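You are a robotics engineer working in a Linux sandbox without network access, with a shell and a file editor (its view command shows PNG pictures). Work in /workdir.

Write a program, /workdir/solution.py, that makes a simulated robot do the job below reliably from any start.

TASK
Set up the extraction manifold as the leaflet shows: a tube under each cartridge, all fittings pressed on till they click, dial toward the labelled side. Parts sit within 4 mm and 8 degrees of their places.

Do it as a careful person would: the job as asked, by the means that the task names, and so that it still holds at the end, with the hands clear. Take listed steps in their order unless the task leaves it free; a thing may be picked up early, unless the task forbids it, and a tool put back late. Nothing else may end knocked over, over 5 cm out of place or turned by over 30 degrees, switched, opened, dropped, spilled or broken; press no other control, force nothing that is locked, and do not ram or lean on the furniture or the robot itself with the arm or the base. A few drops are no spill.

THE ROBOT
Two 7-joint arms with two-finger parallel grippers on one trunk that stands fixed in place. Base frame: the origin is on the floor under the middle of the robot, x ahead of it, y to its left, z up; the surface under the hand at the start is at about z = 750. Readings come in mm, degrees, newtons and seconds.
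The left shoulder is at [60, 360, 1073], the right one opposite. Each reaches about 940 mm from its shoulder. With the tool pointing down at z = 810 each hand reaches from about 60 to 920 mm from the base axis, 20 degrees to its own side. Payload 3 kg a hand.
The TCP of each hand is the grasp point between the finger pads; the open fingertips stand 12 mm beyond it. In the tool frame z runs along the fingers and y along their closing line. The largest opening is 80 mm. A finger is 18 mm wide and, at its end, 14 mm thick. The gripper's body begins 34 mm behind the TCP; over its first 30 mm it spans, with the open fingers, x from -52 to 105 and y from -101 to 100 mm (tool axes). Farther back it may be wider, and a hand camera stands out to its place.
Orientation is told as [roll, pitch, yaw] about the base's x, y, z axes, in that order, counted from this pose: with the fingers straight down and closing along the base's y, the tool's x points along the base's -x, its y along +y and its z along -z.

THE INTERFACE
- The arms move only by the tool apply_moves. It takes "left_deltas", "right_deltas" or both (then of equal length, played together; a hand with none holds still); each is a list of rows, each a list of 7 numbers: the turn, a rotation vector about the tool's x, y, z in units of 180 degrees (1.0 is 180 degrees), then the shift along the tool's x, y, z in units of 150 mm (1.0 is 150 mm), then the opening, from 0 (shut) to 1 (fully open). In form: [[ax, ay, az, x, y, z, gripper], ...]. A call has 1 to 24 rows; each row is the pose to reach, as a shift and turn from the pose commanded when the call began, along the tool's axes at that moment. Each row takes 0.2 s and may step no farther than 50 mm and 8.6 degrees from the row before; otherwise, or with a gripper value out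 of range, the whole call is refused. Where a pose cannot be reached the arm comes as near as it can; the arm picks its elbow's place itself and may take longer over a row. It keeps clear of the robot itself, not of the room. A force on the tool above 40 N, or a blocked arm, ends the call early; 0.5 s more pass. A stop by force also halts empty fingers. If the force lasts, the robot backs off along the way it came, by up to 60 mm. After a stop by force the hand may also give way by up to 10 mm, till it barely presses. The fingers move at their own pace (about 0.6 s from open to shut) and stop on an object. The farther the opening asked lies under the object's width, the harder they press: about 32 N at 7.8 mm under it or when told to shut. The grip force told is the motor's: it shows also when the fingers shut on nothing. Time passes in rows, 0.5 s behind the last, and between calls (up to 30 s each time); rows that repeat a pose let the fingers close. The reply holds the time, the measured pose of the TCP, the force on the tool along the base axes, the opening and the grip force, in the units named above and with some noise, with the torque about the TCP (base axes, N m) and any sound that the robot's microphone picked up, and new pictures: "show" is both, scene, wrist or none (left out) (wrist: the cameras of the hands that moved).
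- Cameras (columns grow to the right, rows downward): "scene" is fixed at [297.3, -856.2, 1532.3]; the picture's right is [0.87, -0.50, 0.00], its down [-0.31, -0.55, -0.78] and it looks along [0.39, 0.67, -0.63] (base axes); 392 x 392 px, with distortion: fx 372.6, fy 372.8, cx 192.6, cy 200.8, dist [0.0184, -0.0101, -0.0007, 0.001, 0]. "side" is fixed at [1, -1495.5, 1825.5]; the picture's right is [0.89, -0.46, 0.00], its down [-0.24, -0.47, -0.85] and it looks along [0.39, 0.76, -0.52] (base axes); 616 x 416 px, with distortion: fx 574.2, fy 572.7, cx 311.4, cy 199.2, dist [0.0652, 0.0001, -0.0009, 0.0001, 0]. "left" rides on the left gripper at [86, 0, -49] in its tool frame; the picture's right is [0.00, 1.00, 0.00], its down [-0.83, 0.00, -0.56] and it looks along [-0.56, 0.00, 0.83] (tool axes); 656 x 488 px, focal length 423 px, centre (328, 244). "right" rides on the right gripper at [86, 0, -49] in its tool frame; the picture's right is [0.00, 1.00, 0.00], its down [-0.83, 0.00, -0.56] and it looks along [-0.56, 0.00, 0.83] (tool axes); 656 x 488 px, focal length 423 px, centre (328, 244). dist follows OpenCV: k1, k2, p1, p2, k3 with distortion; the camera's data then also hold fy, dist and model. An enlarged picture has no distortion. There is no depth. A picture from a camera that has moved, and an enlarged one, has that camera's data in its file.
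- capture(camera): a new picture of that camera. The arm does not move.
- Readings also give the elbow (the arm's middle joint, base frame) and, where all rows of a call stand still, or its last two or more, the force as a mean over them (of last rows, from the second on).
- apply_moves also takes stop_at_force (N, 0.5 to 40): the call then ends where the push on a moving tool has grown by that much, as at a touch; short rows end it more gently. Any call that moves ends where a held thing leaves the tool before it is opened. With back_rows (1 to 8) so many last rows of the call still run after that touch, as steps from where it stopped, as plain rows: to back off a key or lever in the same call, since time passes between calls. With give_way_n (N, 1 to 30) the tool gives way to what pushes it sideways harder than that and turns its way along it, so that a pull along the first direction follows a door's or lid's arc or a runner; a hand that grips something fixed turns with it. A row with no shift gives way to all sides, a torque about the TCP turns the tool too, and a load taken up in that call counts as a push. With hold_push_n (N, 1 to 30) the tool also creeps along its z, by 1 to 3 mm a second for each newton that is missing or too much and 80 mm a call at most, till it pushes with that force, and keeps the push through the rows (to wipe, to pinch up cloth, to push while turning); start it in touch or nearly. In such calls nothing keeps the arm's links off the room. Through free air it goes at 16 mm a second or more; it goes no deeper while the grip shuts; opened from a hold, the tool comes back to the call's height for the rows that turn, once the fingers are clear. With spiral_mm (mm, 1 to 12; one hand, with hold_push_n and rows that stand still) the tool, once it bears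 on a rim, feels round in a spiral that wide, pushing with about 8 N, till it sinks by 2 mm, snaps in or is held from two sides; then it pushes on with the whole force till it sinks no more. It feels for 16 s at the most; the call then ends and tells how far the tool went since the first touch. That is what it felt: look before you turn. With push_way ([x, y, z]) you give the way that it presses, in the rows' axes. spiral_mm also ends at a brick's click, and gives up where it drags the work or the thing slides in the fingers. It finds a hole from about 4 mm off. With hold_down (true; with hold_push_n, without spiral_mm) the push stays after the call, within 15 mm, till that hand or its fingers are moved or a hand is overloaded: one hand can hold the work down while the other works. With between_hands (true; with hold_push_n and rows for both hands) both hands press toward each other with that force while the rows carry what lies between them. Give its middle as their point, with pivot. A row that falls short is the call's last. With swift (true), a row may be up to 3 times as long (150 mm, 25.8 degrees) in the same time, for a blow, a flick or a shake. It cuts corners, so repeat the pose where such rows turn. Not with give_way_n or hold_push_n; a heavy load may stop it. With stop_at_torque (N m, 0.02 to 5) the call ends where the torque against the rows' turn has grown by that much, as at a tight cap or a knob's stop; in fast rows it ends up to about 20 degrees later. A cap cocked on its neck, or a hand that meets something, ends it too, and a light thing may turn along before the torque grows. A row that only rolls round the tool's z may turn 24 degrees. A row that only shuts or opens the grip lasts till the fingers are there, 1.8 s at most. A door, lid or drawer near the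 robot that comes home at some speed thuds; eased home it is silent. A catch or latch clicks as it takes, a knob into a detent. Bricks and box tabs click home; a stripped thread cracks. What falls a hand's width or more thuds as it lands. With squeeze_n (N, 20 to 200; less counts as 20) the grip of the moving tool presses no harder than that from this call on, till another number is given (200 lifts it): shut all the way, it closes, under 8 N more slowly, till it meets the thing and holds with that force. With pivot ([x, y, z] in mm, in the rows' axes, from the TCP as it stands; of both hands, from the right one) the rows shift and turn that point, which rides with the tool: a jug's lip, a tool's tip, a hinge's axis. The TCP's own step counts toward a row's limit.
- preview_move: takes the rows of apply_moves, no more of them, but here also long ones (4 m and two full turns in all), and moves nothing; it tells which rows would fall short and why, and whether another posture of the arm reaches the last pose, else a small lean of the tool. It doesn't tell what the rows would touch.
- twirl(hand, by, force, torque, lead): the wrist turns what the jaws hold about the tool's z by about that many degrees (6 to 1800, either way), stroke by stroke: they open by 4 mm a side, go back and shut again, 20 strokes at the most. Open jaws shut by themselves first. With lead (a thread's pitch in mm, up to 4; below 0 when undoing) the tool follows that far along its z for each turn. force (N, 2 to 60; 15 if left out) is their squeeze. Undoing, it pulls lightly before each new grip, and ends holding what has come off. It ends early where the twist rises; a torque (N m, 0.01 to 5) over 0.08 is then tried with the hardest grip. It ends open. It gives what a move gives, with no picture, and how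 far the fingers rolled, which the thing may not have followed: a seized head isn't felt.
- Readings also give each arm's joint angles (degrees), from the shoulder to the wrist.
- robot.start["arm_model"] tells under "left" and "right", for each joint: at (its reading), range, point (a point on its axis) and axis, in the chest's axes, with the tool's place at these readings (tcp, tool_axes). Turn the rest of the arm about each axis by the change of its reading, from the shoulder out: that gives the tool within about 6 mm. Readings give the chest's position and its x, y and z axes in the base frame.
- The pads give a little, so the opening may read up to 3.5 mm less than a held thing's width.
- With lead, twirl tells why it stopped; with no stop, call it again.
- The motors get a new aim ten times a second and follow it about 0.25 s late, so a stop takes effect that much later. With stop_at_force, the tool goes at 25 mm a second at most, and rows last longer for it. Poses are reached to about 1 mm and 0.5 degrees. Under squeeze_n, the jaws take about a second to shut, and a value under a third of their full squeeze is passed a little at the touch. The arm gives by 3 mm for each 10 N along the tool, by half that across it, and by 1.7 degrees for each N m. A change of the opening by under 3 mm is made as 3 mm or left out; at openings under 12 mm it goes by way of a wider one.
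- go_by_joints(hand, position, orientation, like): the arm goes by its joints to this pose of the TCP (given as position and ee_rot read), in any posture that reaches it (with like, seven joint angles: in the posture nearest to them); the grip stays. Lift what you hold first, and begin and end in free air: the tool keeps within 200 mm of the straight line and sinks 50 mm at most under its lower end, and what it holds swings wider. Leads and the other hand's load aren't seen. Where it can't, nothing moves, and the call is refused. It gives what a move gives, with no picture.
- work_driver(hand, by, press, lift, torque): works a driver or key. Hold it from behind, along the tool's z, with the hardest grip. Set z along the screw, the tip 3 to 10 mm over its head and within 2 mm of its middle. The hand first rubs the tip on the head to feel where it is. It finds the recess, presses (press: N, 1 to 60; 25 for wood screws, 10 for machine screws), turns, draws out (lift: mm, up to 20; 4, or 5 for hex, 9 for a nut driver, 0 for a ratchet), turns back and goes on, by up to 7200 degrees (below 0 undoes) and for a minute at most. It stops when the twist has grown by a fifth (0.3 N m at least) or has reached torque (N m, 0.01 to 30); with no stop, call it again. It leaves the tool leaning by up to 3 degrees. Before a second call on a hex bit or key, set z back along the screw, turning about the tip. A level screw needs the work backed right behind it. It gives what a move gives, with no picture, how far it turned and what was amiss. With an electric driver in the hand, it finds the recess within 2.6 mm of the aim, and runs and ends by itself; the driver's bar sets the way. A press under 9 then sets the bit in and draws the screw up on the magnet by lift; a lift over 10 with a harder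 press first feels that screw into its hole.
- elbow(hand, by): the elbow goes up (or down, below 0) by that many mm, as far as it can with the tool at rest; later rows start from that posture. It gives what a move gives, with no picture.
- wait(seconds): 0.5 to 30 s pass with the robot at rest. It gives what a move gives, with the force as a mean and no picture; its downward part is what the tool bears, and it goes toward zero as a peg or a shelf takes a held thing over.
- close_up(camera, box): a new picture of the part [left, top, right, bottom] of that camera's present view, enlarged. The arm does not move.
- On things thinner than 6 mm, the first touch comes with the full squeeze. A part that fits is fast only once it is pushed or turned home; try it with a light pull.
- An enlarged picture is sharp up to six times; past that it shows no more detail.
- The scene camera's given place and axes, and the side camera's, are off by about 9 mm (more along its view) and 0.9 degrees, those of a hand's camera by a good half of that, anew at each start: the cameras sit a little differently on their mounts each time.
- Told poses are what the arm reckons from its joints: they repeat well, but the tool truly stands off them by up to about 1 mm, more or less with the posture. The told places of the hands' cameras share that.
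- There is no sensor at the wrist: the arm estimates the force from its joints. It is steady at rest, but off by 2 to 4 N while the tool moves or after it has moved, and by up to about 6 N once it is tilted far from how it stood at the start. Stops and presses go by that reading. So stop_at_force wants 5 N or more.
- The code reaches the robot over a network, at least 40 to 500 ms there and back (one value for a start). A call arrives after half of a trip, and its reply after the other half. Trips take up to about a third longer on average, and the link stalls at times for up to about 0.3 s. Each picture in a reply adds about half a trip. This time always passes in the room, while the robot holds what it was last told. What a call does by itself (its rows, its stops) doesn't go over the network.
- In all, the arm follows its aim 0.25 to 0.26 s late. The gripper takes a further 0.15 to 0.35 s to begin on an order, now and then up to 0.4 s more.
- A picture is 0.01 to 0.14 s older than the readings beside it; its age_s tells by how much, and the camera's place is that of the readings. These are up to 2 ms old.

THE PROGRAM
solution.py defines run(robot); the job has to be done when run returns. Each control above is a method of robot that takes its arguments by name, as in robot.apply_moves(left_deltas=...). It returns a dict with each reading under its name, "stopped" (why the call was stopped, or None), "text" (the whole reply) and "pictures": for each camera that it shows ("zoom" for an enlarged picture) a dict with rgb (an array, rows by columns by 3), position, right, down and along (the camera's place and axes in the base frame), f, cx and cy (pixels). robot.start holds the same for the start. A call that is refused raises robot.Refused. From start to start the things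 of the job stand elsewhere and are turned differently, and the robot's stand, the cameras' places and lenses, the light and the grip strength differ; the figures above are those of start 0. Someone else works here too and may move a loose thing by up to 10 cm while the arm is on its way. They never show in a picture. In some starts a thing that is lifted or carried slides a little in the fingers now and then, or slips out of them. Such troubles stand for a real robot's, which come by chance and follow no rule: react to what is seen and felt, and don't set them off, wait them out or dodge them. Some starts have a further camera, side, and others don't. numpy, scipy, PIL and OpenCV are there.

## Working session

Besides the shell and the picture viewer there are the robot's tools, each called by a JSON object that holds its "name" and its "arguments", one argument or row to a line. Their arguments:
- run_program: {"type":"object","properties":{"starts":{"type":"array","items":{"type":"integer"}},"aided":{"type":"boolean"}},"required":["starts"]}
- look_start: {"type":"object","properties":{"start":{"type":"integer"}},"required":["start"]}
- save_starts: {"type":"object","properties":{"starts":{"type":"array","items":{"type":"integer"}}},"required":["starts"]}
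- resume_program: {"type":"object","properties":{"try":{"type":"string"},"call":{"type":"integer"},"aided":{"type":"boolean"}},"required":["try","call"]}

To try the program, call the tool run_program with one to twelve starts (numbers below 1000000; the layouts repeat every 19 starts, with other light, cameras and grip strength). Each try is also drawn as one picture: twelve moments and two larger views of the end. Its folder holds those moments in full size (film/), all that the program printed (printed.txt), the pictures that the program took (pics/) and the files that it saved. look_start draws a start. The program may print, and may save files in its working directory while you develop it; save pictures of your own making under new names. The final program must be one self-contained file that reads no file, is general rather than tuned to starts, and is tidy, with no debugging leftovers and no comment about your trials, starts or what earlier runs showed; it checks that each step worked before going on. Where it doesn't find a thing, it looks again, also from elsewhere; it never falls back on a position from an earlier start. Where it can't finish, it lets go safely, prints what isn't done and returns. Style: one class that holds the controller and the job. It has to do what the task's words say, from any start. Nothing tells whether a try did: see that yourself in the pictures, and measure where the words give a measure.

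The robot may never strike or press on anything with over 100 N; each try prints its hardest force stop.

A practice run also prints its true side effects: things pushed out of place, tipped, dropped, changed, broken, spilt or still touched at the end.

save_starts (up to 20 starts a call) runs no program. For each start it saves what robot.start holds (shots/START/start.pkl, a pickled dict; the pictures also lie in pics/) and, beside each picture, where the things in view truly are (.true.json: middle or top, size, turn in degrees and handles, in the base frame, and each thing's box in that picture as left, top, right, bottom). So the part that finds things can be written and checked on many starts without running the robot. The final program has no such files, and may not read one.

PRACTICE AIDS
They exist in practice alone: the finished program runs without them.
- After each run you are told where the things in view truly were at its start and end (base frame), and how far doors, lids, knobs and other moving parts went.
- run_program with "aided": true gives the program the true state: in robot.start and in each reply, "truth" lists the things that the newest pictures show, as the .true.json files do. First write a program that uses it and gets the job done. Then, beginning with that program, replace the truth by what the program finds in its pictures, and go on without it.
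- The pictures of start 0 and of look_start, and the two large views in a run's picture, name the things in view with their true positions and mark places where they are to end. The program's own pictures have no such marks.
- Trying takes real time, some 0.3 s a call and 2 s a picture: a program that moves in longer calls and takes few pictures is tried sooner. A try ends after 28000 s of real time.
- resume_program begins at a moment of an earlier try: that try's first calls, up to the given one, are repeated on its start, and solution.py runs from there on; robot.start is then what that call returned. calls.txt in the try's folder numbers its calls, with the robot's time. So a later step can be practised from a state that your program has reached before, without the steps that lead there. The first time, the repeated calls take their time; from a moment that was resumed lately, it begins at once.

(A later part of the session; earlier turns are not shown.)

```bash
cd /workdir; cat src/b_vision.py
```

```text
# ---------------------------------------------------------------- pictures

def project(view, points):
    local = (points - view.pose[:3, 3]) @ view.pose[:3, :3]
    return local[..., :2] / np.maximum(local[..., 2:], 1) * view.focal + view.centre


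def at_height(view, pixels, z):
    """Where the rays through the pixels meet the level z."""
    flat = (np.asarray(pixels, float) - view.centre) / view.focal
    rays = np.concatenate([flat, np.ones_like(flat[..., :1])], -1) @ view.pose[:3, :3].T
    return view.pose[:3, 3] + rays * (z - view.pose[2, 3]) / rays[..., 2:]


def inside(view, pixels, margin=3):
    return ((pixels > margin) & (pixels < np.array(view.rgb.shape[1::-1]) - 1 - margin)).all(-1)


def sample(image, pixels):
    return cv2.remap(image, pixels.astype(np.float32), None, cv2.INTER_LINEAR, borderMode=cv2.BORDER_REPLICATE)


def balanced(rgb, white):
    """The picture without the camera's cast and exposure."""
    image = cv2.GaussianBlur(rgb.astype(np.float32), (0, 0), 0.7) / np.float32(white)
    return image / np.percentile(image[::4, ::4], 70)


def tints(colours):
    """Blueness, greenness and brightness."""
    red, green, blue = np.moveaxis(colours, -1, 0)
    total = red + green + blue + 0.15
    return np.stack([(blue - red) / total, (green - (red + blue) / 2) / total, 0.15 * np.log(total / 3.15)], -1)


def speckle_matches(views, search, step):
    """Pixels of the same bench speckles in each pair of views."""
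    half, size = int(14 / step), int(700 / step)
    corner = np.mean([at_height(view, view.centre, BENCH) for view in views], 0) - [350, 350, 0]
    grid = corner + step * np.dstack([*np.indices((size, size)), np.zeros((size, size))])
    maps = []
    for view in views:
        pixels = project(view, grid)
        fingers = (pixels[..., 1] > 360) & (np.abs(pixels[..., 0] - view.centre[0]) > 140)
        grey = np.log(sample(view.rgb, pixels).astype(np.float32).mean(2) + 5)
        detail = cv2.GaussianBlur(grey, (0, 0), 0.9 / step) - cv2.GaussianBlur(grey, (0, 0), 3.5 / step)
        seen = cv2.erode((inside(view, pixels) & ~fingers).astype(np.uint8), np.ones((2 * half + 7,) * 2))
        maps.append((np.clip(detail, -0.08, 0.08), seen))
    matches, wide = [], half + search
    for (first, (one, seen)), (second, (other, also_seen)) in itertools.combinations(zip(views, maps), 2):
        pairs = []
        for i, j in itertools.product(range(wide, size - wide - 1, 2 * half), repeat=2):
            patch = one[i - half:i + half + 1, j - half:j + half + 1]
            if not (seen[i, j] and also_seen[i, j]) or np.mean(np.abs(patch) > 0.079) > 0.08:
                continue
            score = cv2.matchTemplate(other[i - wide:i + wide + 1, j - wide:j + wide + 1], patch, cv2.TM_CCOEFF_NORMED)
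            k, m = np.unravel_index(score.argmax(), score.shape)
            if score[k, m] > 0.55 and 0 < min(k, m) and max(k, m) < 2 * search:
                shift = [k + summit(*score[k - 1:k + 2, m]) - search, m + summit(*score[k, m - 1:m + 2]) - search, 0]
                pairs.append([project(first, grid[i, j]), project(second, grid[i, j] + step * np.array(shift))])
        if len(pairs) > 4:
            matches.append((first, second, np.array(pairs)))
    return matches


def summit(before, peak, after):
    return np.clip((after - before) / (2 * (2 * peak - before - after) + 1e-9), -0.5, 0.5)


def pad_edges(views, mount):
    """Points on the straight edges of the open pads (tool frame), and the pixels and pixel normals that they show at."""
    marks = np.array([[(6.75, y, 11.3), (0.61, 0, 0.79)] for y in np.arange(43, 48.5)]
                     + [[(9, 49, z), (0.55, 0.84, 0)] for z in range(-3, 9, 2)])
    points, outward = np.vstack([marks, marks * [1, -1, 1]]).transpose(1, 0, 2)
    steady = SimpleNamespace(pose=CAMERA @ mount, focal=views[0].focal, centre=views[0].centre,
                             image=np.mean([view.image for view in views], 0))
    change, seen = np.tile(-TINTS[NAMES.index('dark')], (len(points), 1)), points
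    for reach in (3, 1):
        shifts, clear, _ = edge_shifts(steady, seen, outward, change, reach)
        seen = seen + shifts[:, None] * outward
    pixels = project(steady, seen)
    kept = (clear > 0.15) & inside(views[0], pixels, 5)
    return points[kept], pixels[kept], unit(project(steady, seen + outward) - pixels)[kept]


def camera_mount(views):
    """How the camera truly sits on its hand: all views must agree on the bench's speckles and on the pads."""
    def misses(error):
        for view in views:
            view.pose = view.told @ twist(error)
        apart = [at_height(first, pairs[:, 0], BENCH) - at_height(second, pairs[:, 1], BENCH)
                 for first, second, pairs in matches]
        on_hand = SimpleNamespace(pose=CAMERA @ twist(error), focal=views[0].focal, centre=views[0].centre)
        beside = np.repeat(((project(on_hand, points) - pixels) * normals).sum(1), 40)
        return np.concatenate([each[:, :2].ravel() for each in apart] + [beside, error / [10, 10, 10, 1, 1, 1]])

    error, (points, pixels, normals) = np.zeros(6), (np.zeros((0, size)) for size in (3, 2, 2))
    for search, step in ((26, 1.0), (5, 0.7)):
        matches = speckle_matches(views, search, step)
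        error = least_squares(misses, error, loss='soft_l1', f_scale=0.5).x
        points, pixels, normals = pad_edges(views, twist(error))
        error = least_squares(misses, error, loss='soft_l1', f_scale=0.7).x
        misses(error)
    return twist(error)


@functools.lru_cache(maxsize=None)
def edge_points(kind):
    """Rows of point, direction, rod radius and solid along all the edges that a shape can show."""
    rows = []
    for index, (colour, is_rod, pose, half) in enumerate(SHAPES[kind]):
        if NAMES[colour] == 'glass':
            continue
        step, marks = max(1.0, half.max() / 12), []
        for axis in (2,) if is_rod else range(3):
            along = np.eye(3)[axis]
            count = int(2 * (half[axis] - 0.7) / step)
            spots = (np.arange(count) - (count - 1) / 2) * step
            if is_rod:
                marks += [(spot * along, along, side * half[0]) for spot in spots for side in (-1, 1)]
            else:
                corners = [half * np.roll([0, a, b], axis) for a, b in itertools.product((-1, 1), repeat=2)]
                marks += [(corner + spot * along, along, 0) for spot in spots for corner in corners]
        if is_rod:
            for angle in np.linspace(0, 2 * np.pi, int(np.clip(4 * half[0], 12, 40)), endpoint=False):
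                marks += [(half * [np.cos(angle), np.sin(angle), side], [-np.sin(angle), np.cos(angle), 0], 0)
                          for side in (-1, 1)]
        rows += [[*carry(pose, point), *pose[:3, :3] @ way, radius, index] for point, way, radius in marks]
    if kind == 'stopcock':  # where the white barrel comes out of the body
        round_barrel = np.linspace(0, 2 * np.pi, 28, endpoint=False)
        y, z = 4.15 * np.cos(round_barrel), 17 + 4.15 * np.sin(round_barrel)
        for side in (-1, 1):
            seam = np.c_[side * np.sqrt(5.8 ** 2 - y ** 2), y, z]
            rows += np.c_[seam, unit(np.gradient(seam, axis=0)), np.zeros((len(seam), 2))].tolist()
    return np.array(rows)


def outline(kind, pose, view, others):
    """The edges that the thing shows in the view: points, their normals, and the change of tint across them."""
    eye, rows = view.pose[:3, 3], edge_points(kind)
    points, way, radius, own = carry(pose, rows[:, :3]), rows[:, 3:6] @ pose[:3, :3].T, rows[:, 6:7], rows[:, 7]
    toward = eye - points - way * ((eye - points) * way).sum(1, keepdims=True)
    lean = np.clip(radius / (norm(toward, axis=1, keepdims=True) + 1e-9), -1, 1)
    points = points + radius * (lean * unit(toward) + np.sqrt(1 - lean ** 2) * np.cross(way, unit(toward)))
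    shown = inside(view, project(view, points), 6) & (np.abs((unit(points - eye) * way).sum(1)) < 0.98)
    points, way, own = points[shown], way[shown], own[shown]
    normals = unit(np.cross(way, points - eye))
    solids = stack(moved(pose, SHAPES[kind]) + others)
    (before, near), (after, far) = (cast(solids, eye, points + side * 0.35 * normals) for side in (-1, 1))
    colours = np.append(solids.colour, NAMES.index('bench'))
    behind = np.where(before == own, far, near) - norm(points - eye, axis=1)
    kept = ((before == own) != (after == own)) & (behind > -2) & ((colours[before] != colours[after]) | (behind > 4))
    return points[kept], normals[kept], (TINTS[colours[after]] - TINTS[colours[before]])[kept]


def edge_shifts(view, points, normals, change, reach):
    """How far along its normal each edge truly lies, how clear it is there, and its pixel's size."""
    pixel = norm(points - view.pose[:3, 3], axis=1) / view.focal
    step = np.maximum(reach / 8, 0.6 * pixel)
    shifts = np.arange(-12, 13) * step[:, None]
    profile = sample(view.image, project(view, points[:, None] + shifts[..., None] * normals[:, None]))
    mean = profile.mean(1, keepdims=True)
    evenly = 10 * tints(mean + (profile - mean) / 10)  # linear in the colours, so that blur doesn't shift an edge
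    slope = 3.76 * ndimage.gaussian_filter1d(evenly, 1.5, axis=1, order=1, mode='nearest')
    size = (change ** 2).sum(1, keepdims=True)
    clear = np.where(size > 0, np.einsum('nkc,nc->nk', slope, change) / (size + 1e-9), np.abs(slope[..., 2]) / 0.04)
    away = shifts / np.maximum(reach, 1.5 * pixel)[:, None]
    rank = np.where(np.abs(away) <= 1, clear * (1 - 0.4 * away ** 2), -9)
    row, best = np.arange(len(points)), rank.argmax(1)
    before, peak, after = (clear[row, best + k] for k in (-1, 0, 1))
    return shifts[row, best] + step * summit(before, peak, after), np.clip(peak, 0, 1) * (peak >= np.maximum(before, after)), pixel


def in_the_way(kind, pose, view, others):
    """Those other solids that may hide the thing or lie behind it."""
    if not others:
        return []
    eye, solids, points = view.pose[:3, 3], stack(others), carry(pose, edge_points(kind)[::5, :3])
    rays = unit(points - eye)
    spread = norm(np.cross(rays[:, None], solids.middle - eye), axis=2).min(0)
    return list(itertools.compress(others, spread < norm(solids.half, axis=1) + 10))


def fit(kind, pose, views, others, slack, reaches=(4, 2, 1.2, 1.2), axes=None):
    """Moves the shape onto its edges in the views; gives its pose and the share of edges that it met.

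    `slack` is how far it may shift along and turn about `axes` (if left out: level ones at its mark, x along
    a lying thing). A stopcock is also free to spin about its own axis.
    """
    if axes is None:
        axes = frame(*(pose @ SHAPES[kind][0][2])[:3, 3], heading(pose[:3, 2]))
    slack = np.r_[slack, 30 * (kind == 'stopcock')]
    hiding = [in_the_way(kind, pose, view, view.hand + others) for view in views]
    first, step, stiff = inv(axes) @ pose, np.zeros(7), np.diag(1 / np.maximum(slack, 1e-4) ** 2)
    for reach in reaches:
        found = []
        for view, solids in zip(views, hiding):
            points, normals, change = outline(kind, pose, view, solids)
            if len(points):
                found.append((points, normals, change.any(1), *edge_shifts(view, points, normals, change, reach)))
        if sum(len(each[0]) for each in found) < 15:
            return pose, 0.0
        points, normals, coloured, shifts, clear, pixel = map(np.concatenate, zip(*found))
        spin = np.cross(points - pose[:3, 3], normals) @ pose[:3, 2]
        points, normals = carry(inv(axes), points) - step[:3], normals @ axes[:3, :3]
        lever, worth = np.c_[normals, np.radians(np.c_[np.cross(points, normals), spin])], np.where(coloured, 1, 0.3)
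        weight = worth * np.minimum(clear / 0.4, 1) ** 2 / (0.12 + 0.5 * pixel) ** 2 * min(1, 5 * len(found) / worth.sum())
        scale, change = np.maximum(reach / 3, 0.7 * pixel), np.zeros(7)
        for wider in (3, 1.5, 1, 1):
            robust = weight / (1 + ((shifts - lever @ change) / (wider * scale)) ** 2) ** 2
            change = np.linalg.solve(lever.T * robust @ lever + stiff, lever.T * robust @ shifts - stiff @ step)
        step += change
        pose = axes @ twist(step) @ first @ frame(yaw=step[6])
    met = np.minimum(clear / 0.3, 1) * np.exp(-((shifts - lever @ change) / np.maximum(reach / 2.5 + 0.3, 1.3 * pixel)) ** 2)
    return pose, float(met @ worth / (worth.sum() + 8))


def handle_proof(pose, view, others):
    """How many more of the faint edges of a stopcock's handle are there than are wanting."""
    points, normals, change = outline('stopcock', pose, view, in_the_way('stopcock', pose, view, view.hand + others))
    outer = norm(carry(inv(pose), points)[:, :2], axis=1) > 6.3
    if not outer.any():
        return 0
    shifts, clear, _ = edge_shifts(view, points[outer], normals[outer], change[outer], 1)
    return (np.minimum(clear / 0.3, 1) * np.exp(-(shifts / 0.8) ** 2) - 0.45).sum()


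def best_fit(kind, poses, views, others, *how):
    """The best of the fits from several poses; in doubt, the one that is turned like the first."""
    def merit(each):
        proof = np.mean([handle_proof(each[0], view, others) for view in views]) if kind == 'stopcock' else 0
        return each[1] + proof / 100 - gap(each[0], poses[0])[1] / 9000

    return max((fit(kind, pose, views, others, *how) for pose in poses), key=merit)


def spots(view, colour):
    """The middles of the patches of a colour, and of their halves, with their areas in pixels."""
    tint, wanted = tints(view.image), np.float32(TINTS[NAMES.index(colour)])
    if colour == 'dark':
        mask = tint[..., 2] < 0.6 * wanted[2]
    else:
        along, across = np.moveaxis(tint[..., :2] @ np.array([wanted[:2], [-wanted[1], wanted[0]]]).T, -1, 0)
        mask = (along > 0.42 * wanted[:2] @ wanted[:2]) & (np.abs(across) < 0.45 * along)
    mask = cv2.morphologyEx(mask.astype(np.uint8), cv2.MORPH_OPEN, np.ones((2, 2)))
    labels, _ = ndimage.label(cv2.morphologyEx(mask, cv2.MORPH_CLOSE, np.ones((3, 3))))
    for pixels in ndimage.value_indices(labels, ignore_value=0).values():
        pixels = np.array(pixels[::-1], float).T
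        if len(pixels) >= 25:
            offsets = pixels - pixels.mean(0)
            side = offsets @ np.linalg.eigh(offsets.T @ offsets)[1][:, 1] > 0
            yield from ((part.mean(0), len(part)) for part in (pixels, pixels[side], pixels[~side]))


def mark_areas(kind, poses, view):
    """How many pixels the thing's mark would fill at each of the poses."""
    _, is_rod, place, half = SHAPES[kind][0]
    sight = (inv(poses @ place) @ view.pose[:, 3])[:, :3]
    facing = np.abs(unit(sight))
    if is_rod:
        area = np.pi * half[0] ** 2 * facing[:, 2] + 4 * half[0] * half[2] * norm(facing[:, :2], axis=1)
    else:
        area = 4 * facing @ (half.prod() / half)
    return area * (view.focal / norm(sight, axis=1)) ** 2


@functools.lru_cache(maxsize=None)
def core_points(kind):
    """Points inside a shape's solids, and the tints that they should show."""
    shape = [solid for solid in SHAPES[kind] if NAMES[solid[0]] != 'glass']
    points = [carry(pose, np.outer((-0.75, -0.25, 0.25, 0.75), half * ((0, 0, 1) if is_rod else 1)))
              for _, is_rod, pose, half in shape]
    return np.vstack(points), np.repeat(TINTS[[solid[0] for solid in shape]], 4, 0)


def likeness(kind, poses, view):
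    """A quick measure, up to 1, of how well the colours in the view suit the thing at each of the poses."""
    points, wanted = core_points(kind)
    pixels = project(view, points @ poses[:, :3, :3].transpose(0, 2, 1) + poses[:, None, :3, 3])
    apart = norm(tints(sample(view.image, pixels)) - wanted, axis=2)
    worth = np.where(wanted.any(1), 1, 0.3)
    return (np.maximum(0, 1 - apart / 0.22) * inside(view, pixels)) @ worth / worth.sum()


def spun(kind, pose, step=60):
    """The pose and, for a stopcock, those with its handle elsewhere."""
    return [pose @ frame(yaw=spin) for spin in range(0, 360, step if kind == 'stopcock' else 360)]


def twins(kind, pose, step=60):
    """The pose and those that look much like it: with the handle elsewhere, or end for end."""
    mark = frame(*(pose @ SHAPES[kind][0][2])[:3, 3])
    ends = [pose, mark @ frame(yaw=180) @ inv(mark) @ pose] if kind == 'lid' or not upright(pose) else [pose]
    return [each for end in ends for each in spun(kind, end, step)]
```

```bash
cd /workdir; cat src/c_arm.py src/d_class.py
```

```text
# ---------------------------------------------------------------- arms

def chain(arm, joints):
    """The joints' places and axes and the tool's pose, for many postures at once."""
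    pose, places, axes = np.tile(arm.chest, (len(joints), 1, 1)), [], []
    for point, axis, angle in zip(arm.point, arm.axis, np.radians(joints - arm.at).T):
        places.append(pose[:, :3, :3] @ point + pose[:, :3, 3])
        axes.append(pose[:, :3, :3] @ axis)
        turn = np.tile(np.eye(4), (len(joints), 1, 1))
        turn[:, :3, :3] = Rotation.from_rotvec(np.outer(angle, axis)).as_matrix()
        turn[:, :3, 3] = point - turn[:, :3, :3] @ point
        pose = pose @ turn
    return np.stack(places, 1), np.stack(axes, 1), pose @ arm.tool


EASY_POSTURE = np.array([0, 10, 0, 110, 0, 65, -45])
STRAIN = np.array([0.1, 0.1, 1.5, 0.1, 0.4, 0.4, 0.1]) / 90 ** 2


def strain(arm, joints):
    """How awkward postures are: far from the easy one, or near a joint's end."""
    squeezed = np.maximum(0, 1 - np.minimum(joints - arm.low, arm.high - joints) / 12)
    return (joints - EASY_POSTURE) ** 2 @ STRAIN + (squeezed ** 2).sum(-1)


def nearest_postures(arm, tools, joints, easing=0):
    """Joint angles near the given ones for many tool poses, and whether they reach them."""
    for count in range(easing + 8):
        joints = np.clip(joints, arm.low, arm.high)
        places, axes, now = chain(arm, joints)
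        turn = Rotation.from_matrix(tools[:, :3, :3] @ now[:, :3, :3].transpose(0, 2, 1)).as_rotvec()
        error = np.c_[(tools[:, :3, 3] - now[:, :3, 3]) / 300, turn]
        levers = np.concatenate([np.cross(axes, now[:, None, :3, 3] - places) / 300, axes], 2)
        ease = np.zeros_like(joints)
        if count < easing:
            ease = np.radians(np.stack([strain(arm, joints - k) - strain(arm, joints + k) for k in np.eye(7)], 1) * 500)
            ease = np.clip(ease, -0.1, 0.1)
        miss = (error - np.einsum('nji,nj->ni', levers, ease))[..., None]
        step = ease + (levers @ np.linalg.solve(levers.transpose(0, 2, 1) @ levers + 0.002 * np.eye(6), miss))[..., 0]
        last, joints = joints, joints + np.degrees(step / np.maximum(1, np.abs(step).max(1, keepdims=True) / 0.35))
    return last, norm(error, axis=1) < 0.005


def postures(arm, tools):
    """Easy joint angles for many tool poses, with the forearm twisted where need be, and whether they reach them."""
    side = np.sign(arm.axis[0][2])
    bearing = heading((tools[:, :3, 3] - carry(arm.chest, arm.point[0])).T)
    roll = side * (bearing - heading(tools[:, :3, 1].T) + 90)
    joints, reached = np.zeros((len(tools), 7)), np.zeros(len(tools), bool)
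    for twisted in (0, 110, -110):
        seeds = np.tile(EASY_POSTURE, (len(tools), 1)).astype(float)
        seeds[:, 0], seeds[:, 4], seeds[:, 6] = side * bearing, twisted, (roll - twisted + 225) % 360 - 225
        if not reached.all():
            joints[~reached], reached[~reached] = nearest_postures(arm, tools[~reached], seeds[~reached], 24)
    return joints, reached


def arm_balls(places, axes):
    """Balls that cover the wrist and the forearm, which bulges to one side."""
    wrist, forearm = places[5], places[3] - places[5]
    return np.array([[*(wrist + forearm * share), 65] for share in (0, 0.2, 0.45, 0.7, 1)]
                    + [[*(wrist + forearm * share + axes[5] * aside), 52] for share, aside in ((0, 80), (0.25, 70))]
                    + [[*places[6], 56]])


def glide(poses, shift, turn):
    """Rows along a chain of poses, each of that shift and turn at the most, slower toward both ends."""
    legs = [untwist(inv(first) @ second) for first, second in zip(poses, poses[1:])]
    passed = np.cumsum([0] + [max(norm(leg[:3]) / shift, norm(leg[3:]) / turn, 1e-3) for leg in legs])
    shares = np.linspace(0, 1, int(1.5 * passed[-1]) + 2)[1:-1]
    marks = np.interp(shares ** 2 * (3 - 2 * shares) * passed[-1], passed, range(len(poses)))
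    return [poses[int(mark)] @ twist(legs[int(mark)] * (mark % 1)) for mark in marks] + [poses[-1]]


def looking(eye, target, yaw=None):
    """The tool pose at which its camera looks from the eye at the target."""
    sight = np.subtract(target, eye)
    yaw = heading(sight) if yaw is None else yaw
    ahead = sight @ frame(yaw=yaw)[:3, 0]
    return frame(*eye, yaw, np.degrees(np.arctan2(-sight[2], ahead)) - 55.73) @ DOWN @ frame(*-CAMERA[:3, 3])


def room_at(tool, places, axes, body, solids, most):
    """The room round an arm: `body` covers its hand in the tool frame, `places` and `axes` are its joints'."""
    for pose, balls in [(tool, group) for group in body] + [(frame(), arm_balls(places, axes))]:
        most = room_around(pose, balls, solids, most) if most > 1 else most
    return most


# ---------------------------------------------------------------- grips

# The width in the jaws, the fingertips' height on a standing thing, the TCP's place along a lying one, its length.
GRIP = {'stopcock': (12, 27, 35, 37), 'plug': (12, 12, 26.5, 26), 'cartridge': (15.5, 44.5, 59, 76.5),
        'tube': (16, 81, 88, 100), 'gauge': (42, 33, 45, 66), 'carrier': (14, 78, 0, 0), 'lid': (16, 30, 0, 0),
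        'tank': (5, 105, 0, 0)}
ROUND = ('plug', 'cartridge', 'tube')
STICKS = ('tube', 'cartridge')
PLAY = 10  # how much wider than the thing the jaws open


def pad_depth(tilt):
    """How far the pads of a tilted hand reach under its TCP."""
    return 12 * np.cos(np.radians(tilt)) + 9 * abs(np.sin(np.radians(tilt)))


def grip(take, width, cost, skew=0, held=None):
    """A way to take a thing: the tool in its frame before and after the jaws have shut, and what speaks against it."""
    slant = np.radians(abs(skew))
    return SimpleNamespace(take=take, held=take if held is None else held, width=width, cost=cost + slant * 2,
                           opening=round(width / np.cos(slant) + 18 * np.tan(slant)) + PLAY)


def standing_grips(kind):
    width, tips, middle, _ = GRIP[kind]
    tilts = (0, -12) if kind == 'stopcock' else (0, -8, 8, -16, 16, -25)
    if kind == 'tank':  # by its front wall
        return [grip(frame(-45, z=tips + pad_depth(0), yaw=spin) @ DOWN, width, 0) for spin in (-90, 90)]
    if kind == 'gauge':  # by the rim of its case, or by dial and back
        return ([grip(frame(back, z=middle, roll=roll) @ frame(yaw=spin, pitch=tilt) @ DOWN, width, abs(tilt) / 25 + abs(roll) / 80 + back / 20)
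                 for spin in (0, 180) for tilt in tilts[:5] for roll in (0, -15, 15, -30, 30) for back in (0, 6)]
                + [grip(frame(z=middle + 5, yaw=spin, pitch=tilt) @ DOWN, 18, abs(tilt) / 25)
                   for spin in (-90, 90) for tilt in (*tilts, 25)])
    holds = [(tilt, 0) for tilt in tilts] + [(-25, 3)] * (kind == 'tube')
    return [grip(frame(z=tips + higher + pad_depth(tilt), yaw=spin, pitch=tilt) @ DOWN, width, abs(tilt) / 25 + higher / 12)
            for spin in range(0, 360, 15 if kind in RACK_SEATS else 180) for tilt, higher in holds]


def lying_grips(kind, pose, to_stand):
    """To stand a thing up, the hand leans halfway toward its top; to shift it, any grip will do."""
    width, _, along, length = GRIP[kind]

    def tool(place, yaw, tilt):
        x, y, z = carry(pose, (0, 0, place))
        return inv(pose) @ frame(x, y, max(z - 5.2, BENCH + 0.8) + pad_depth(tilt), heading(pose[:3, 2]) + yaw, tilt) @ DOWN

    if to_stand:
        return [grip(tool(along, 0, tilt), width, abs(tilt - 51) / 50) for tilt in (51, 52.5, 46, 40)]
    middle = along if kind == 'stopcock' else SHAPES[kind][0][2][2, 3]
    sides = [grip(tool(middle + shift, yaw + skew, tilt), width, abs(tilt) / 80 + abs(shift) / 20, skew, tool(middle + shift, yaw, tilt))
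             for shift in ((-4, -20, -34) if length > 70 else (0, 3)) for yaw in (0, 180)
             for tilt in (0, -20, 20, 40) for skew in (0, -20, 20, -40, 40)]
    if kind == 'stopcock':  # the pads must clear its handle
        handle = stack(moved(pose, SHAPES[kind][3:]))
        sides = [way for way in sides if room_around(pose @ way.take, hand_balls(19)[0], handle, 3) > 2.9]
    ends = [grip(tool(length / 2, yaw, tilt) @ frame(aside), length, 1.5 + abs(tilt) / 80 + abs(aside) / 10)
            for yaw in (-90, 90) for tilt in (0, -20, 20) for aside in (0, -5, 5) if length < 60 and tilt * aside == 0]
    return sides + ends


def strokes(kind, pose):
    """Straight pushes with a stick on a lying thing: where they begin, their way, and where they may take its middle."""
    length, body = GRIP[kind][3], carry(pose, skin(SHAPES[kind], 3))
    middle = carry(pose, (0, 0, length / 2))
    for yaw, aside in itertools.product(range(0, 360, 15), np.array([0, -0.1, 0.1, -0.25, 0.25, -0.4, 0.4]) * length):
        line = frame(*middle[:2], BENCH + 2.5, yaw) @ frame(y=aside)
        ahead, beside, _ = carry(inv(line), body).T
        if np.abs(beside).min() < 2:
            behind = ahead[np.abs(beside) < 11].min() - 12
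            way = line[:3, 0] * (ahead[np.abs(beside) < 2].min() - behind + 30)
            yield frame(*carry(line, (behind, 0, 0))), way, middle + line[:3, 0] * 38 / (1 + (5 * aside / length) ** 2)


# ---------------------------------------------------------------- the job

# Where the cameras look from and at, left hand and right hand together.
OVERVIEWS = ((((380, 150, 1170), (600, 150)), ((380, -420, 1170), (620, -420))),
             (((520, 400, 1110), (590, 130)), ((520, -190, 1110), (600, -450))),
             (((560, 110, 1130), (600, 110)), ((560, -310, 1130), (600, -310))),
             (((520, -60, 1110), (590, 160)), ((500, -600, 1110), (590, -330))),
             (((400, 90, 1000), (540, 90)), ((390, -280, 1000), (560, -280))))
PARKING = {'left': frame(330, 480, 1100) @ DOWN, 'right': frame(330, -520, 1100) @ DOWN}

MOST_MOVES, MOST_SETBACKS = 40, 4  # for one step
SWING_ROOM = 140  # how far over the tallest thing the TCP stays when the arm goes by its joints
REACH = 738  # how far from its shoulder a hand can hold the gauge, clear of the cartridges

NEEDED = {'tube': 5, 'cartridge': 5, 'stopcock': 5, 'plug': 1, 'gauge': 1}
STANDING = {'rack': [frame(z=BENCH, yaw=yaw) for yaw in range(-30, 31, 3)],
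            'tank': [frame(z=BENCH, yaw=yaw) for yaw in range(-45, 46, 3)],
            'lid': [frame(z=BENCH + 4, yaw=yaw) for yaw in range(0, 360, 6)],
            'carrier': [frame(z=BENCH + 4, yaw=yaw) for yaw in range(-90, 90, 10)]}
LYING = {'stopcock': [frame(z=6, pitch=90) @ frame(yaw=spin) for spin in (102, -102)],
         'cartridge': [frame(z=7.25, pitch=87.55)], 'plug': [frame(z=6, pitch=90)], 'tube': [frame(z=8, pitch=90)],
         'gauge': [frame(z=9, pitch=90) @ frame(yaw=spin) for spin in (0, 180)]}

# How far a fit may shift a thing (x, y, z) and turn it (about x, y, z), and the shares of its edges that it must meet.
UPRIGHT = np.array([20, 20, 0.2, 0.05, 0.05, 10])
SEATED = np.array([2, 2, 1.5, 1, 1, 20])
LOOSE = np.array([10, 10, 1, 3, 3, 20])
IN_JAWS = np.array([0.4, 0.3, 1.5, 0.5, 2, 3])
SLID = np.array([5, 0.3, 5, 0.5, 15, 10])
NEAR_MOUTH = np.array([2, 2, 0.5, 0.05, 0.05, 0.3])
LABEL_BELOW = np.array([2, 0.1, 0.1, 0.05, 0.05, 0.3])
ASKEW = np.array([10, 10, 6, 8, 8, 15])
FAINT, SEEN, CLEAR, SURE, FIRM = 0.2, 0.3, 0.42, 0.48, 0.62

# The leaflet's steps: what goes on or into what, its seat there, and how far under the mouth that seat lies.
# A number stands for the thing that was placed in that step.
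STEPS = [('carrier', 'tank', frame(z=8), 114),
         *(('tube', 'carrier', frame(y=y, z=4), 59) for y in PLACES[:5]),
         ('lid', 'tank', frame(z=113), 9),
         *(('stopcock', 'lid', frame(y=y, z=20), 8) for y in PLACES[:5]),
         ('plug', 'lid', frame(y=PLACES[5], z=20), 8),
         *(('cartridge', step, frame(z=29), 8) for step in range(7, 12)),
         ('gauge', 'lid', frame(37, z=21), 10)]
FITTINGS = ('stopcock', 'plug', 'cartridge', 'gauge')
RACK_DEPTH = {'stopcock': 8, 'plug': 8, 'cartridge': 29.5, 'tube': 40, 'gauge': 10}


def kind_of(name):
    return name.rstrip(' 0123456789')


class ManifoldJob:
    """Drives the robot, keeps track of where things are, and builds up the manifold."""

    def __init__(self, robot):
        self.robot, self.state = robot, robot.start
        self.arms = {hand: self.read_arm(robot.start['arm_model'][hand]) for hand in HANDS}
        self.opening = dict.fromkeys(HANDS, 80.0)
        self.mount = dict.fromkeys(HANDS, frame())
        self.white = {}
        self.things = {}  # name: (what holds it, its pose there)
        self.placed = {}  # step: name
        self.working = 'right'
        self.surveys, self.drawn = 0, False
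        self.spent = []  # tool poses that are better not tried again
        self.doubted = []  # poses at which a close look showed nothing
        self.attempt = self.taken_at = self.in_trouble = self.clicked = None

    # ---- what is where

    def read_arm(self, model):
        chest, tool = frame(*self.state['chest position']), frame(*model['tcp'])
        chest[:3, :3], tool[:3, :3] = (Rotation.from_matrix(np.transpose(axes)).as_matrix()
                                       for axes in (self.state['chest axes'], model['tool_axes']))
        low, high = np.transpose(model['range']) + [[4], [-4]]
        low[3] = 45  # an elbow any straighter gains no reach
        return SimpleNamespace(chest=chest, tool=tool, point=np.array(model['point']), axis=unit(np.array(model['axis'])),
                               at=np.array(model['at']), low=low, high=high)

    def joints(self, hand):
        return np.array(self.state[hand + '_joint angles'], float)

    def pose(self, name):
        if name is None:
            return frame()
        if name in HANDS:
            return frame(*self.state[name + '_position'], *self.state[name + '_ee_rot'][::-1]) @ DOWN
        holder, pose = self.things[name]
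        return self.pose(holder) @ pose

    def note(self, name, pose, holder=None):
        self.things[name] = holder, inv(self.pose(holder)) @ pose

    def base(self, name):
        """The lowest thing of the stack that a thing is part of."""
        holder = self.things[name][0]
        return self.base(holder) if holder in self.things else name

    def shift(self, name, pose):
        """Notes that a thing has moved, and its whole stack with it."""
        base = self.base(name)
        self.note(base, pose @ inv(self.pose(name)) @ self.pose(base))

    def next_step(self):
        """The number of the first step that isn't done, and that step with its host's name."""
        number = min(set(range(len(STEPS))) - set(self.placed))
        kind, host, seat, depth = STEPS[number]
        return number, (kind, self.placed.get(host, host), seat, depth)

    def held_by(self, holder):
        return [name for name, (other, _) in self.things.items() if other == holder]

    def shapes(self, without=()):
        return [solid for name in self.things if name not in without
                for solid in moved(self.pose(name), SHAPES[kind_of(name)])]

    def obstacles(self, without=()):
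        keep_out = moved(self.pose('rack') if 'rack' in self.things else frame(500, z=BENCH), KEEP_OUT)
        return stack(self.shapes([*without, *self.held_by(self.working)]) + keep_out)

    # ---- moving

    def play(self, paths, **options):
        """Takes each hand through its tool poses; tells why it stopped, if it did."""
        starts = {hand: self.pose(hand) for hand in paths}
        length = max(map(len, paths.values()))
        for first in range(0, length, 24):
            rows = {}
            for hand, path in paths.items():
                part = [path[min(k, len(path) - 1)] for k in range(first, min(first + 24, length))]
                steps = [untwist(inv(starts[hand]) @ pose) for pose in part]
                rows[hand + '_deltas'] = [np.r_[step[3:] / 180, step[:3] / 150, self.opening[hand] / 80].tolist()
                                          for step in steps]
                starts[hand] = part[-1]
            self.state = self.robot.apply_moves(**rows, **options)
            if self.state['stopped']:
                break
        return self.state['stopped']

    def move(self, hand, goal, pace=30, **options):
        return self.play({hand: glide([self.pose(hand), goal], pace, 6)}, **options)

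    def set_jaws(self, hand, opening):
        self.opening[hand] = opening
        self.play({hand: [self.pose(hand)]})
        return self.state[hand + '_opening']

    def swing(self, hand, posture, halvings=3):
        """Goes to a posture by the joints, in shorter legs where that is refused; tells why it stopped, if it did."""
        goal = chain(self.arms[hand], posture[None])[2][0]
        yaw, pitch, roll = Rotation.from_matrix((goal @ DOWN)[:3, :3]).as_euler('ZYX', degrees=True)
        try:
            self.state = self.robot.go_by_joints(hand=hand, position=goal[:3, 3].tolist(),
                                                 orientation=[roll, pitch, yaw], like=posture.tolist())
        except self.robot.Refused as refusal:
            halfway = (self.joints(hand) + posture) / 2
            return self.swing(hand, halfway, halvings - 1) or self.swing(hand, posture, halvings - 1) if halvings else str(refusal)
        return self.state['stopped']

    def body(self, hand):
        """Balls that cover the hand and what it holds, in the tool frame."""
        loads = [cover(moved(self.things[name][1], SHAPES[kind_of(name)]), 12) for name in self.held_by(hand)]
        return loads + hand_balls(round(max(self.opening[hand], self.state[hand + '_opening'])))

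    def column(self, hand, tool, posture, heights):
        """The tool pose taken up to each height, drawn toward the shoulder as far as the reach asks, and its postures."""
        arm, pulls = self.arms[hand], (0, 15, 30, 50, 80, 120, -40, -80)
        inward = unit(carry(arm.chest, arm.point[0])[:2] - tool[:2, 3])
        tools = np.array([frame(*inward * np.clip(pull, -rise, rise), rise) @ tool
                          for rise in np.maximum(0, heights - tool[2, 3]) for pull in pulls])
        joints, reached = nearest_postures(arm, tools, [posture] * len(tools))
        reached = reached.reshape(len(heights), len(pulls))
        chosen = np.maximum.accumulate((reached.argmax(1) + len(pulls) * np.arange(len(heights))) * reached.any(1))
        return tools[chosen], joints[chosen]

    def way(self, hand, start, goal, posture, lowest):
        """Tool poses up from the start, across, and down to the goal, as low as is clear; the postures at the corners."""
        body, solids = self.body(hand), self.obstacles()
        heights = np.arange(min(start[2, 3], goal[2, 3]), 1230, 25)
        ups, firsts = self.column(hand, start, self.joints(hand), heights)
        downs, lasts = self.column(hand, goal, posture, heights)
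        for k in np.flatnonzero(heights >= lowest):
            length = gap(ups[k], downs[k])[0] + 2.5 * np.abs(lasts[k] - firsts[k]).max()
            places, axes, tools = chain(self.arms[hand], np.linspace(firsts[k], lasts[k], int(length / 25) + 2))
            if all(room_at(*each, body, solids, 18) >= 18 for each in zip(tools, places, axes)):
                break
        return [start, *ups[:k + 1]], [ups[k], *tools[1:-1], downs[k]], [*downs[k::-1], goal], firsts[k], lasts[k]

    def travel(self, hand, goal, lift=0):
        """Goes straight up by `lift`, then over everything to the goal.

        Where the forearm has to twist, the arm goes by its joints. That way can't be foreseen, so it is taken high up.
        """
        (posture,), _ = postures(self.arms[hand], goal[None])
        tops = [pose[2, 3] + np.abs(pose[2, :3]) @ half for *_, pose, half in self.shapes(self.held_by(hand))]
        high = max(tops, default=np.inf) + SWING_ROOM
        for by_joints in (False, True):
            now = self.pose(hand)
            up, across, down, first, last = self.way(hand, raised(now, lift), goal, posture, by_joints * min(high, 1200))
            rise = (glide([now, up[0]], 30, 6) if lift else []) + glide(up, 60, 12)
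            if by_joints:
                stop = (self.play({hand: rise}, swift=True) or self.swing(hand, last)
                        or self.play({hand: glide([self.pose(hand), *down[1:]], 60, 12)}, swift=True))
            elif abs(last[2] - first[2]) < 25 and abs(last[4] - first[4]) < 35:
                rows = rise + [up[-1]] + glide(across, 80, 16) + [down[0]] + glide(down, 45, 12)
                stop, lift = self.play({hand: rows}, swift=True), 0
            else:
                continue
            if stop:
                raise RuntimeError(f'the {hand} arm was stopped on its way: {stop}')
            if np.all(np.less(gap(self.pose(hand), goal), (8, 3))):
                return
        raise RuntimeError(f'the {hand} arm does not get there')

    def park(self, hand):
        if gap(self.pose(hand), PARKING[hand])[0] > 20:
            self.travel(hand, PARKING[hand])

    # ---- seeing

    def look(self, hand, points=None):
        """A picture from the hand's camera; with points, enlarged to the part that holds them."""
        if points is None:
            picture = self.robot.capture(camera=hand)['pictures'][hand]
        else:
            whole = SimpleNamespace(pose=self.pose(hand) @ CAMERA @ self.mount[hand], focal=422.9, centre=SIZE / 2)
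            pixels = np.clip(project(whole, points), 0, SIZE)
            half = SIZE / 2 * np.clip(((np.ptp(pixels, axis=0) + 44) / SIZE).max(), 1 / 6, 1)
            middle = np.clip((pixels.min(0) + pixels.max(0)) / 2, half, SIZE - half)
            picture = self.robot.close_up(camera=hand, box=np.r_[middle - half, middle + half].tolist())['pictures']['zoom']
        told = frame(*picture['position'])
        told[:3, :3] = Rotation.from_matrix(np.c_[picture['right'], picture['down'], picture['along']]).as_matrix()
        rgb = np.ascontiguousarray(picture['rgb'])
        white = self.white.setdefault(hand, np.median(rgb.reshape(-1, 3), 0) + 1)
        return SimpleNamespace(rgb=rgb, image=balanced(rgb, white), told=told, pose=told @ self.mount[hand],
                               focal=picture['f'], centre=np.array([picture['cx'], picture['cy']]) - 0.5,
                               hand=moved(self.pose(hand), hand_shape(self.state[hand + '_opening'])))

    def overview(self):
        """Both hands go round the bench, by another way each time; gives each one's views."""
        views, aside = {hand: [] for hand in HANDS}, (0, (0, 50, 20), (-30, -50, 20))[self.surveys % 3]
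        for stations in OVERVIEWS[:-1] if self.placed else OVERVIEWS:
            self.play({hand: glide([self.pose(hand), looking(np.add(eye, aside), (*target, BENCH))], 90, 20)
                       for hand, (eye, target) in zip(HANDS, stations)}, swift=True)
            for hand in HANDS:
                views[hand].append(self.look(hand))
        return views
```

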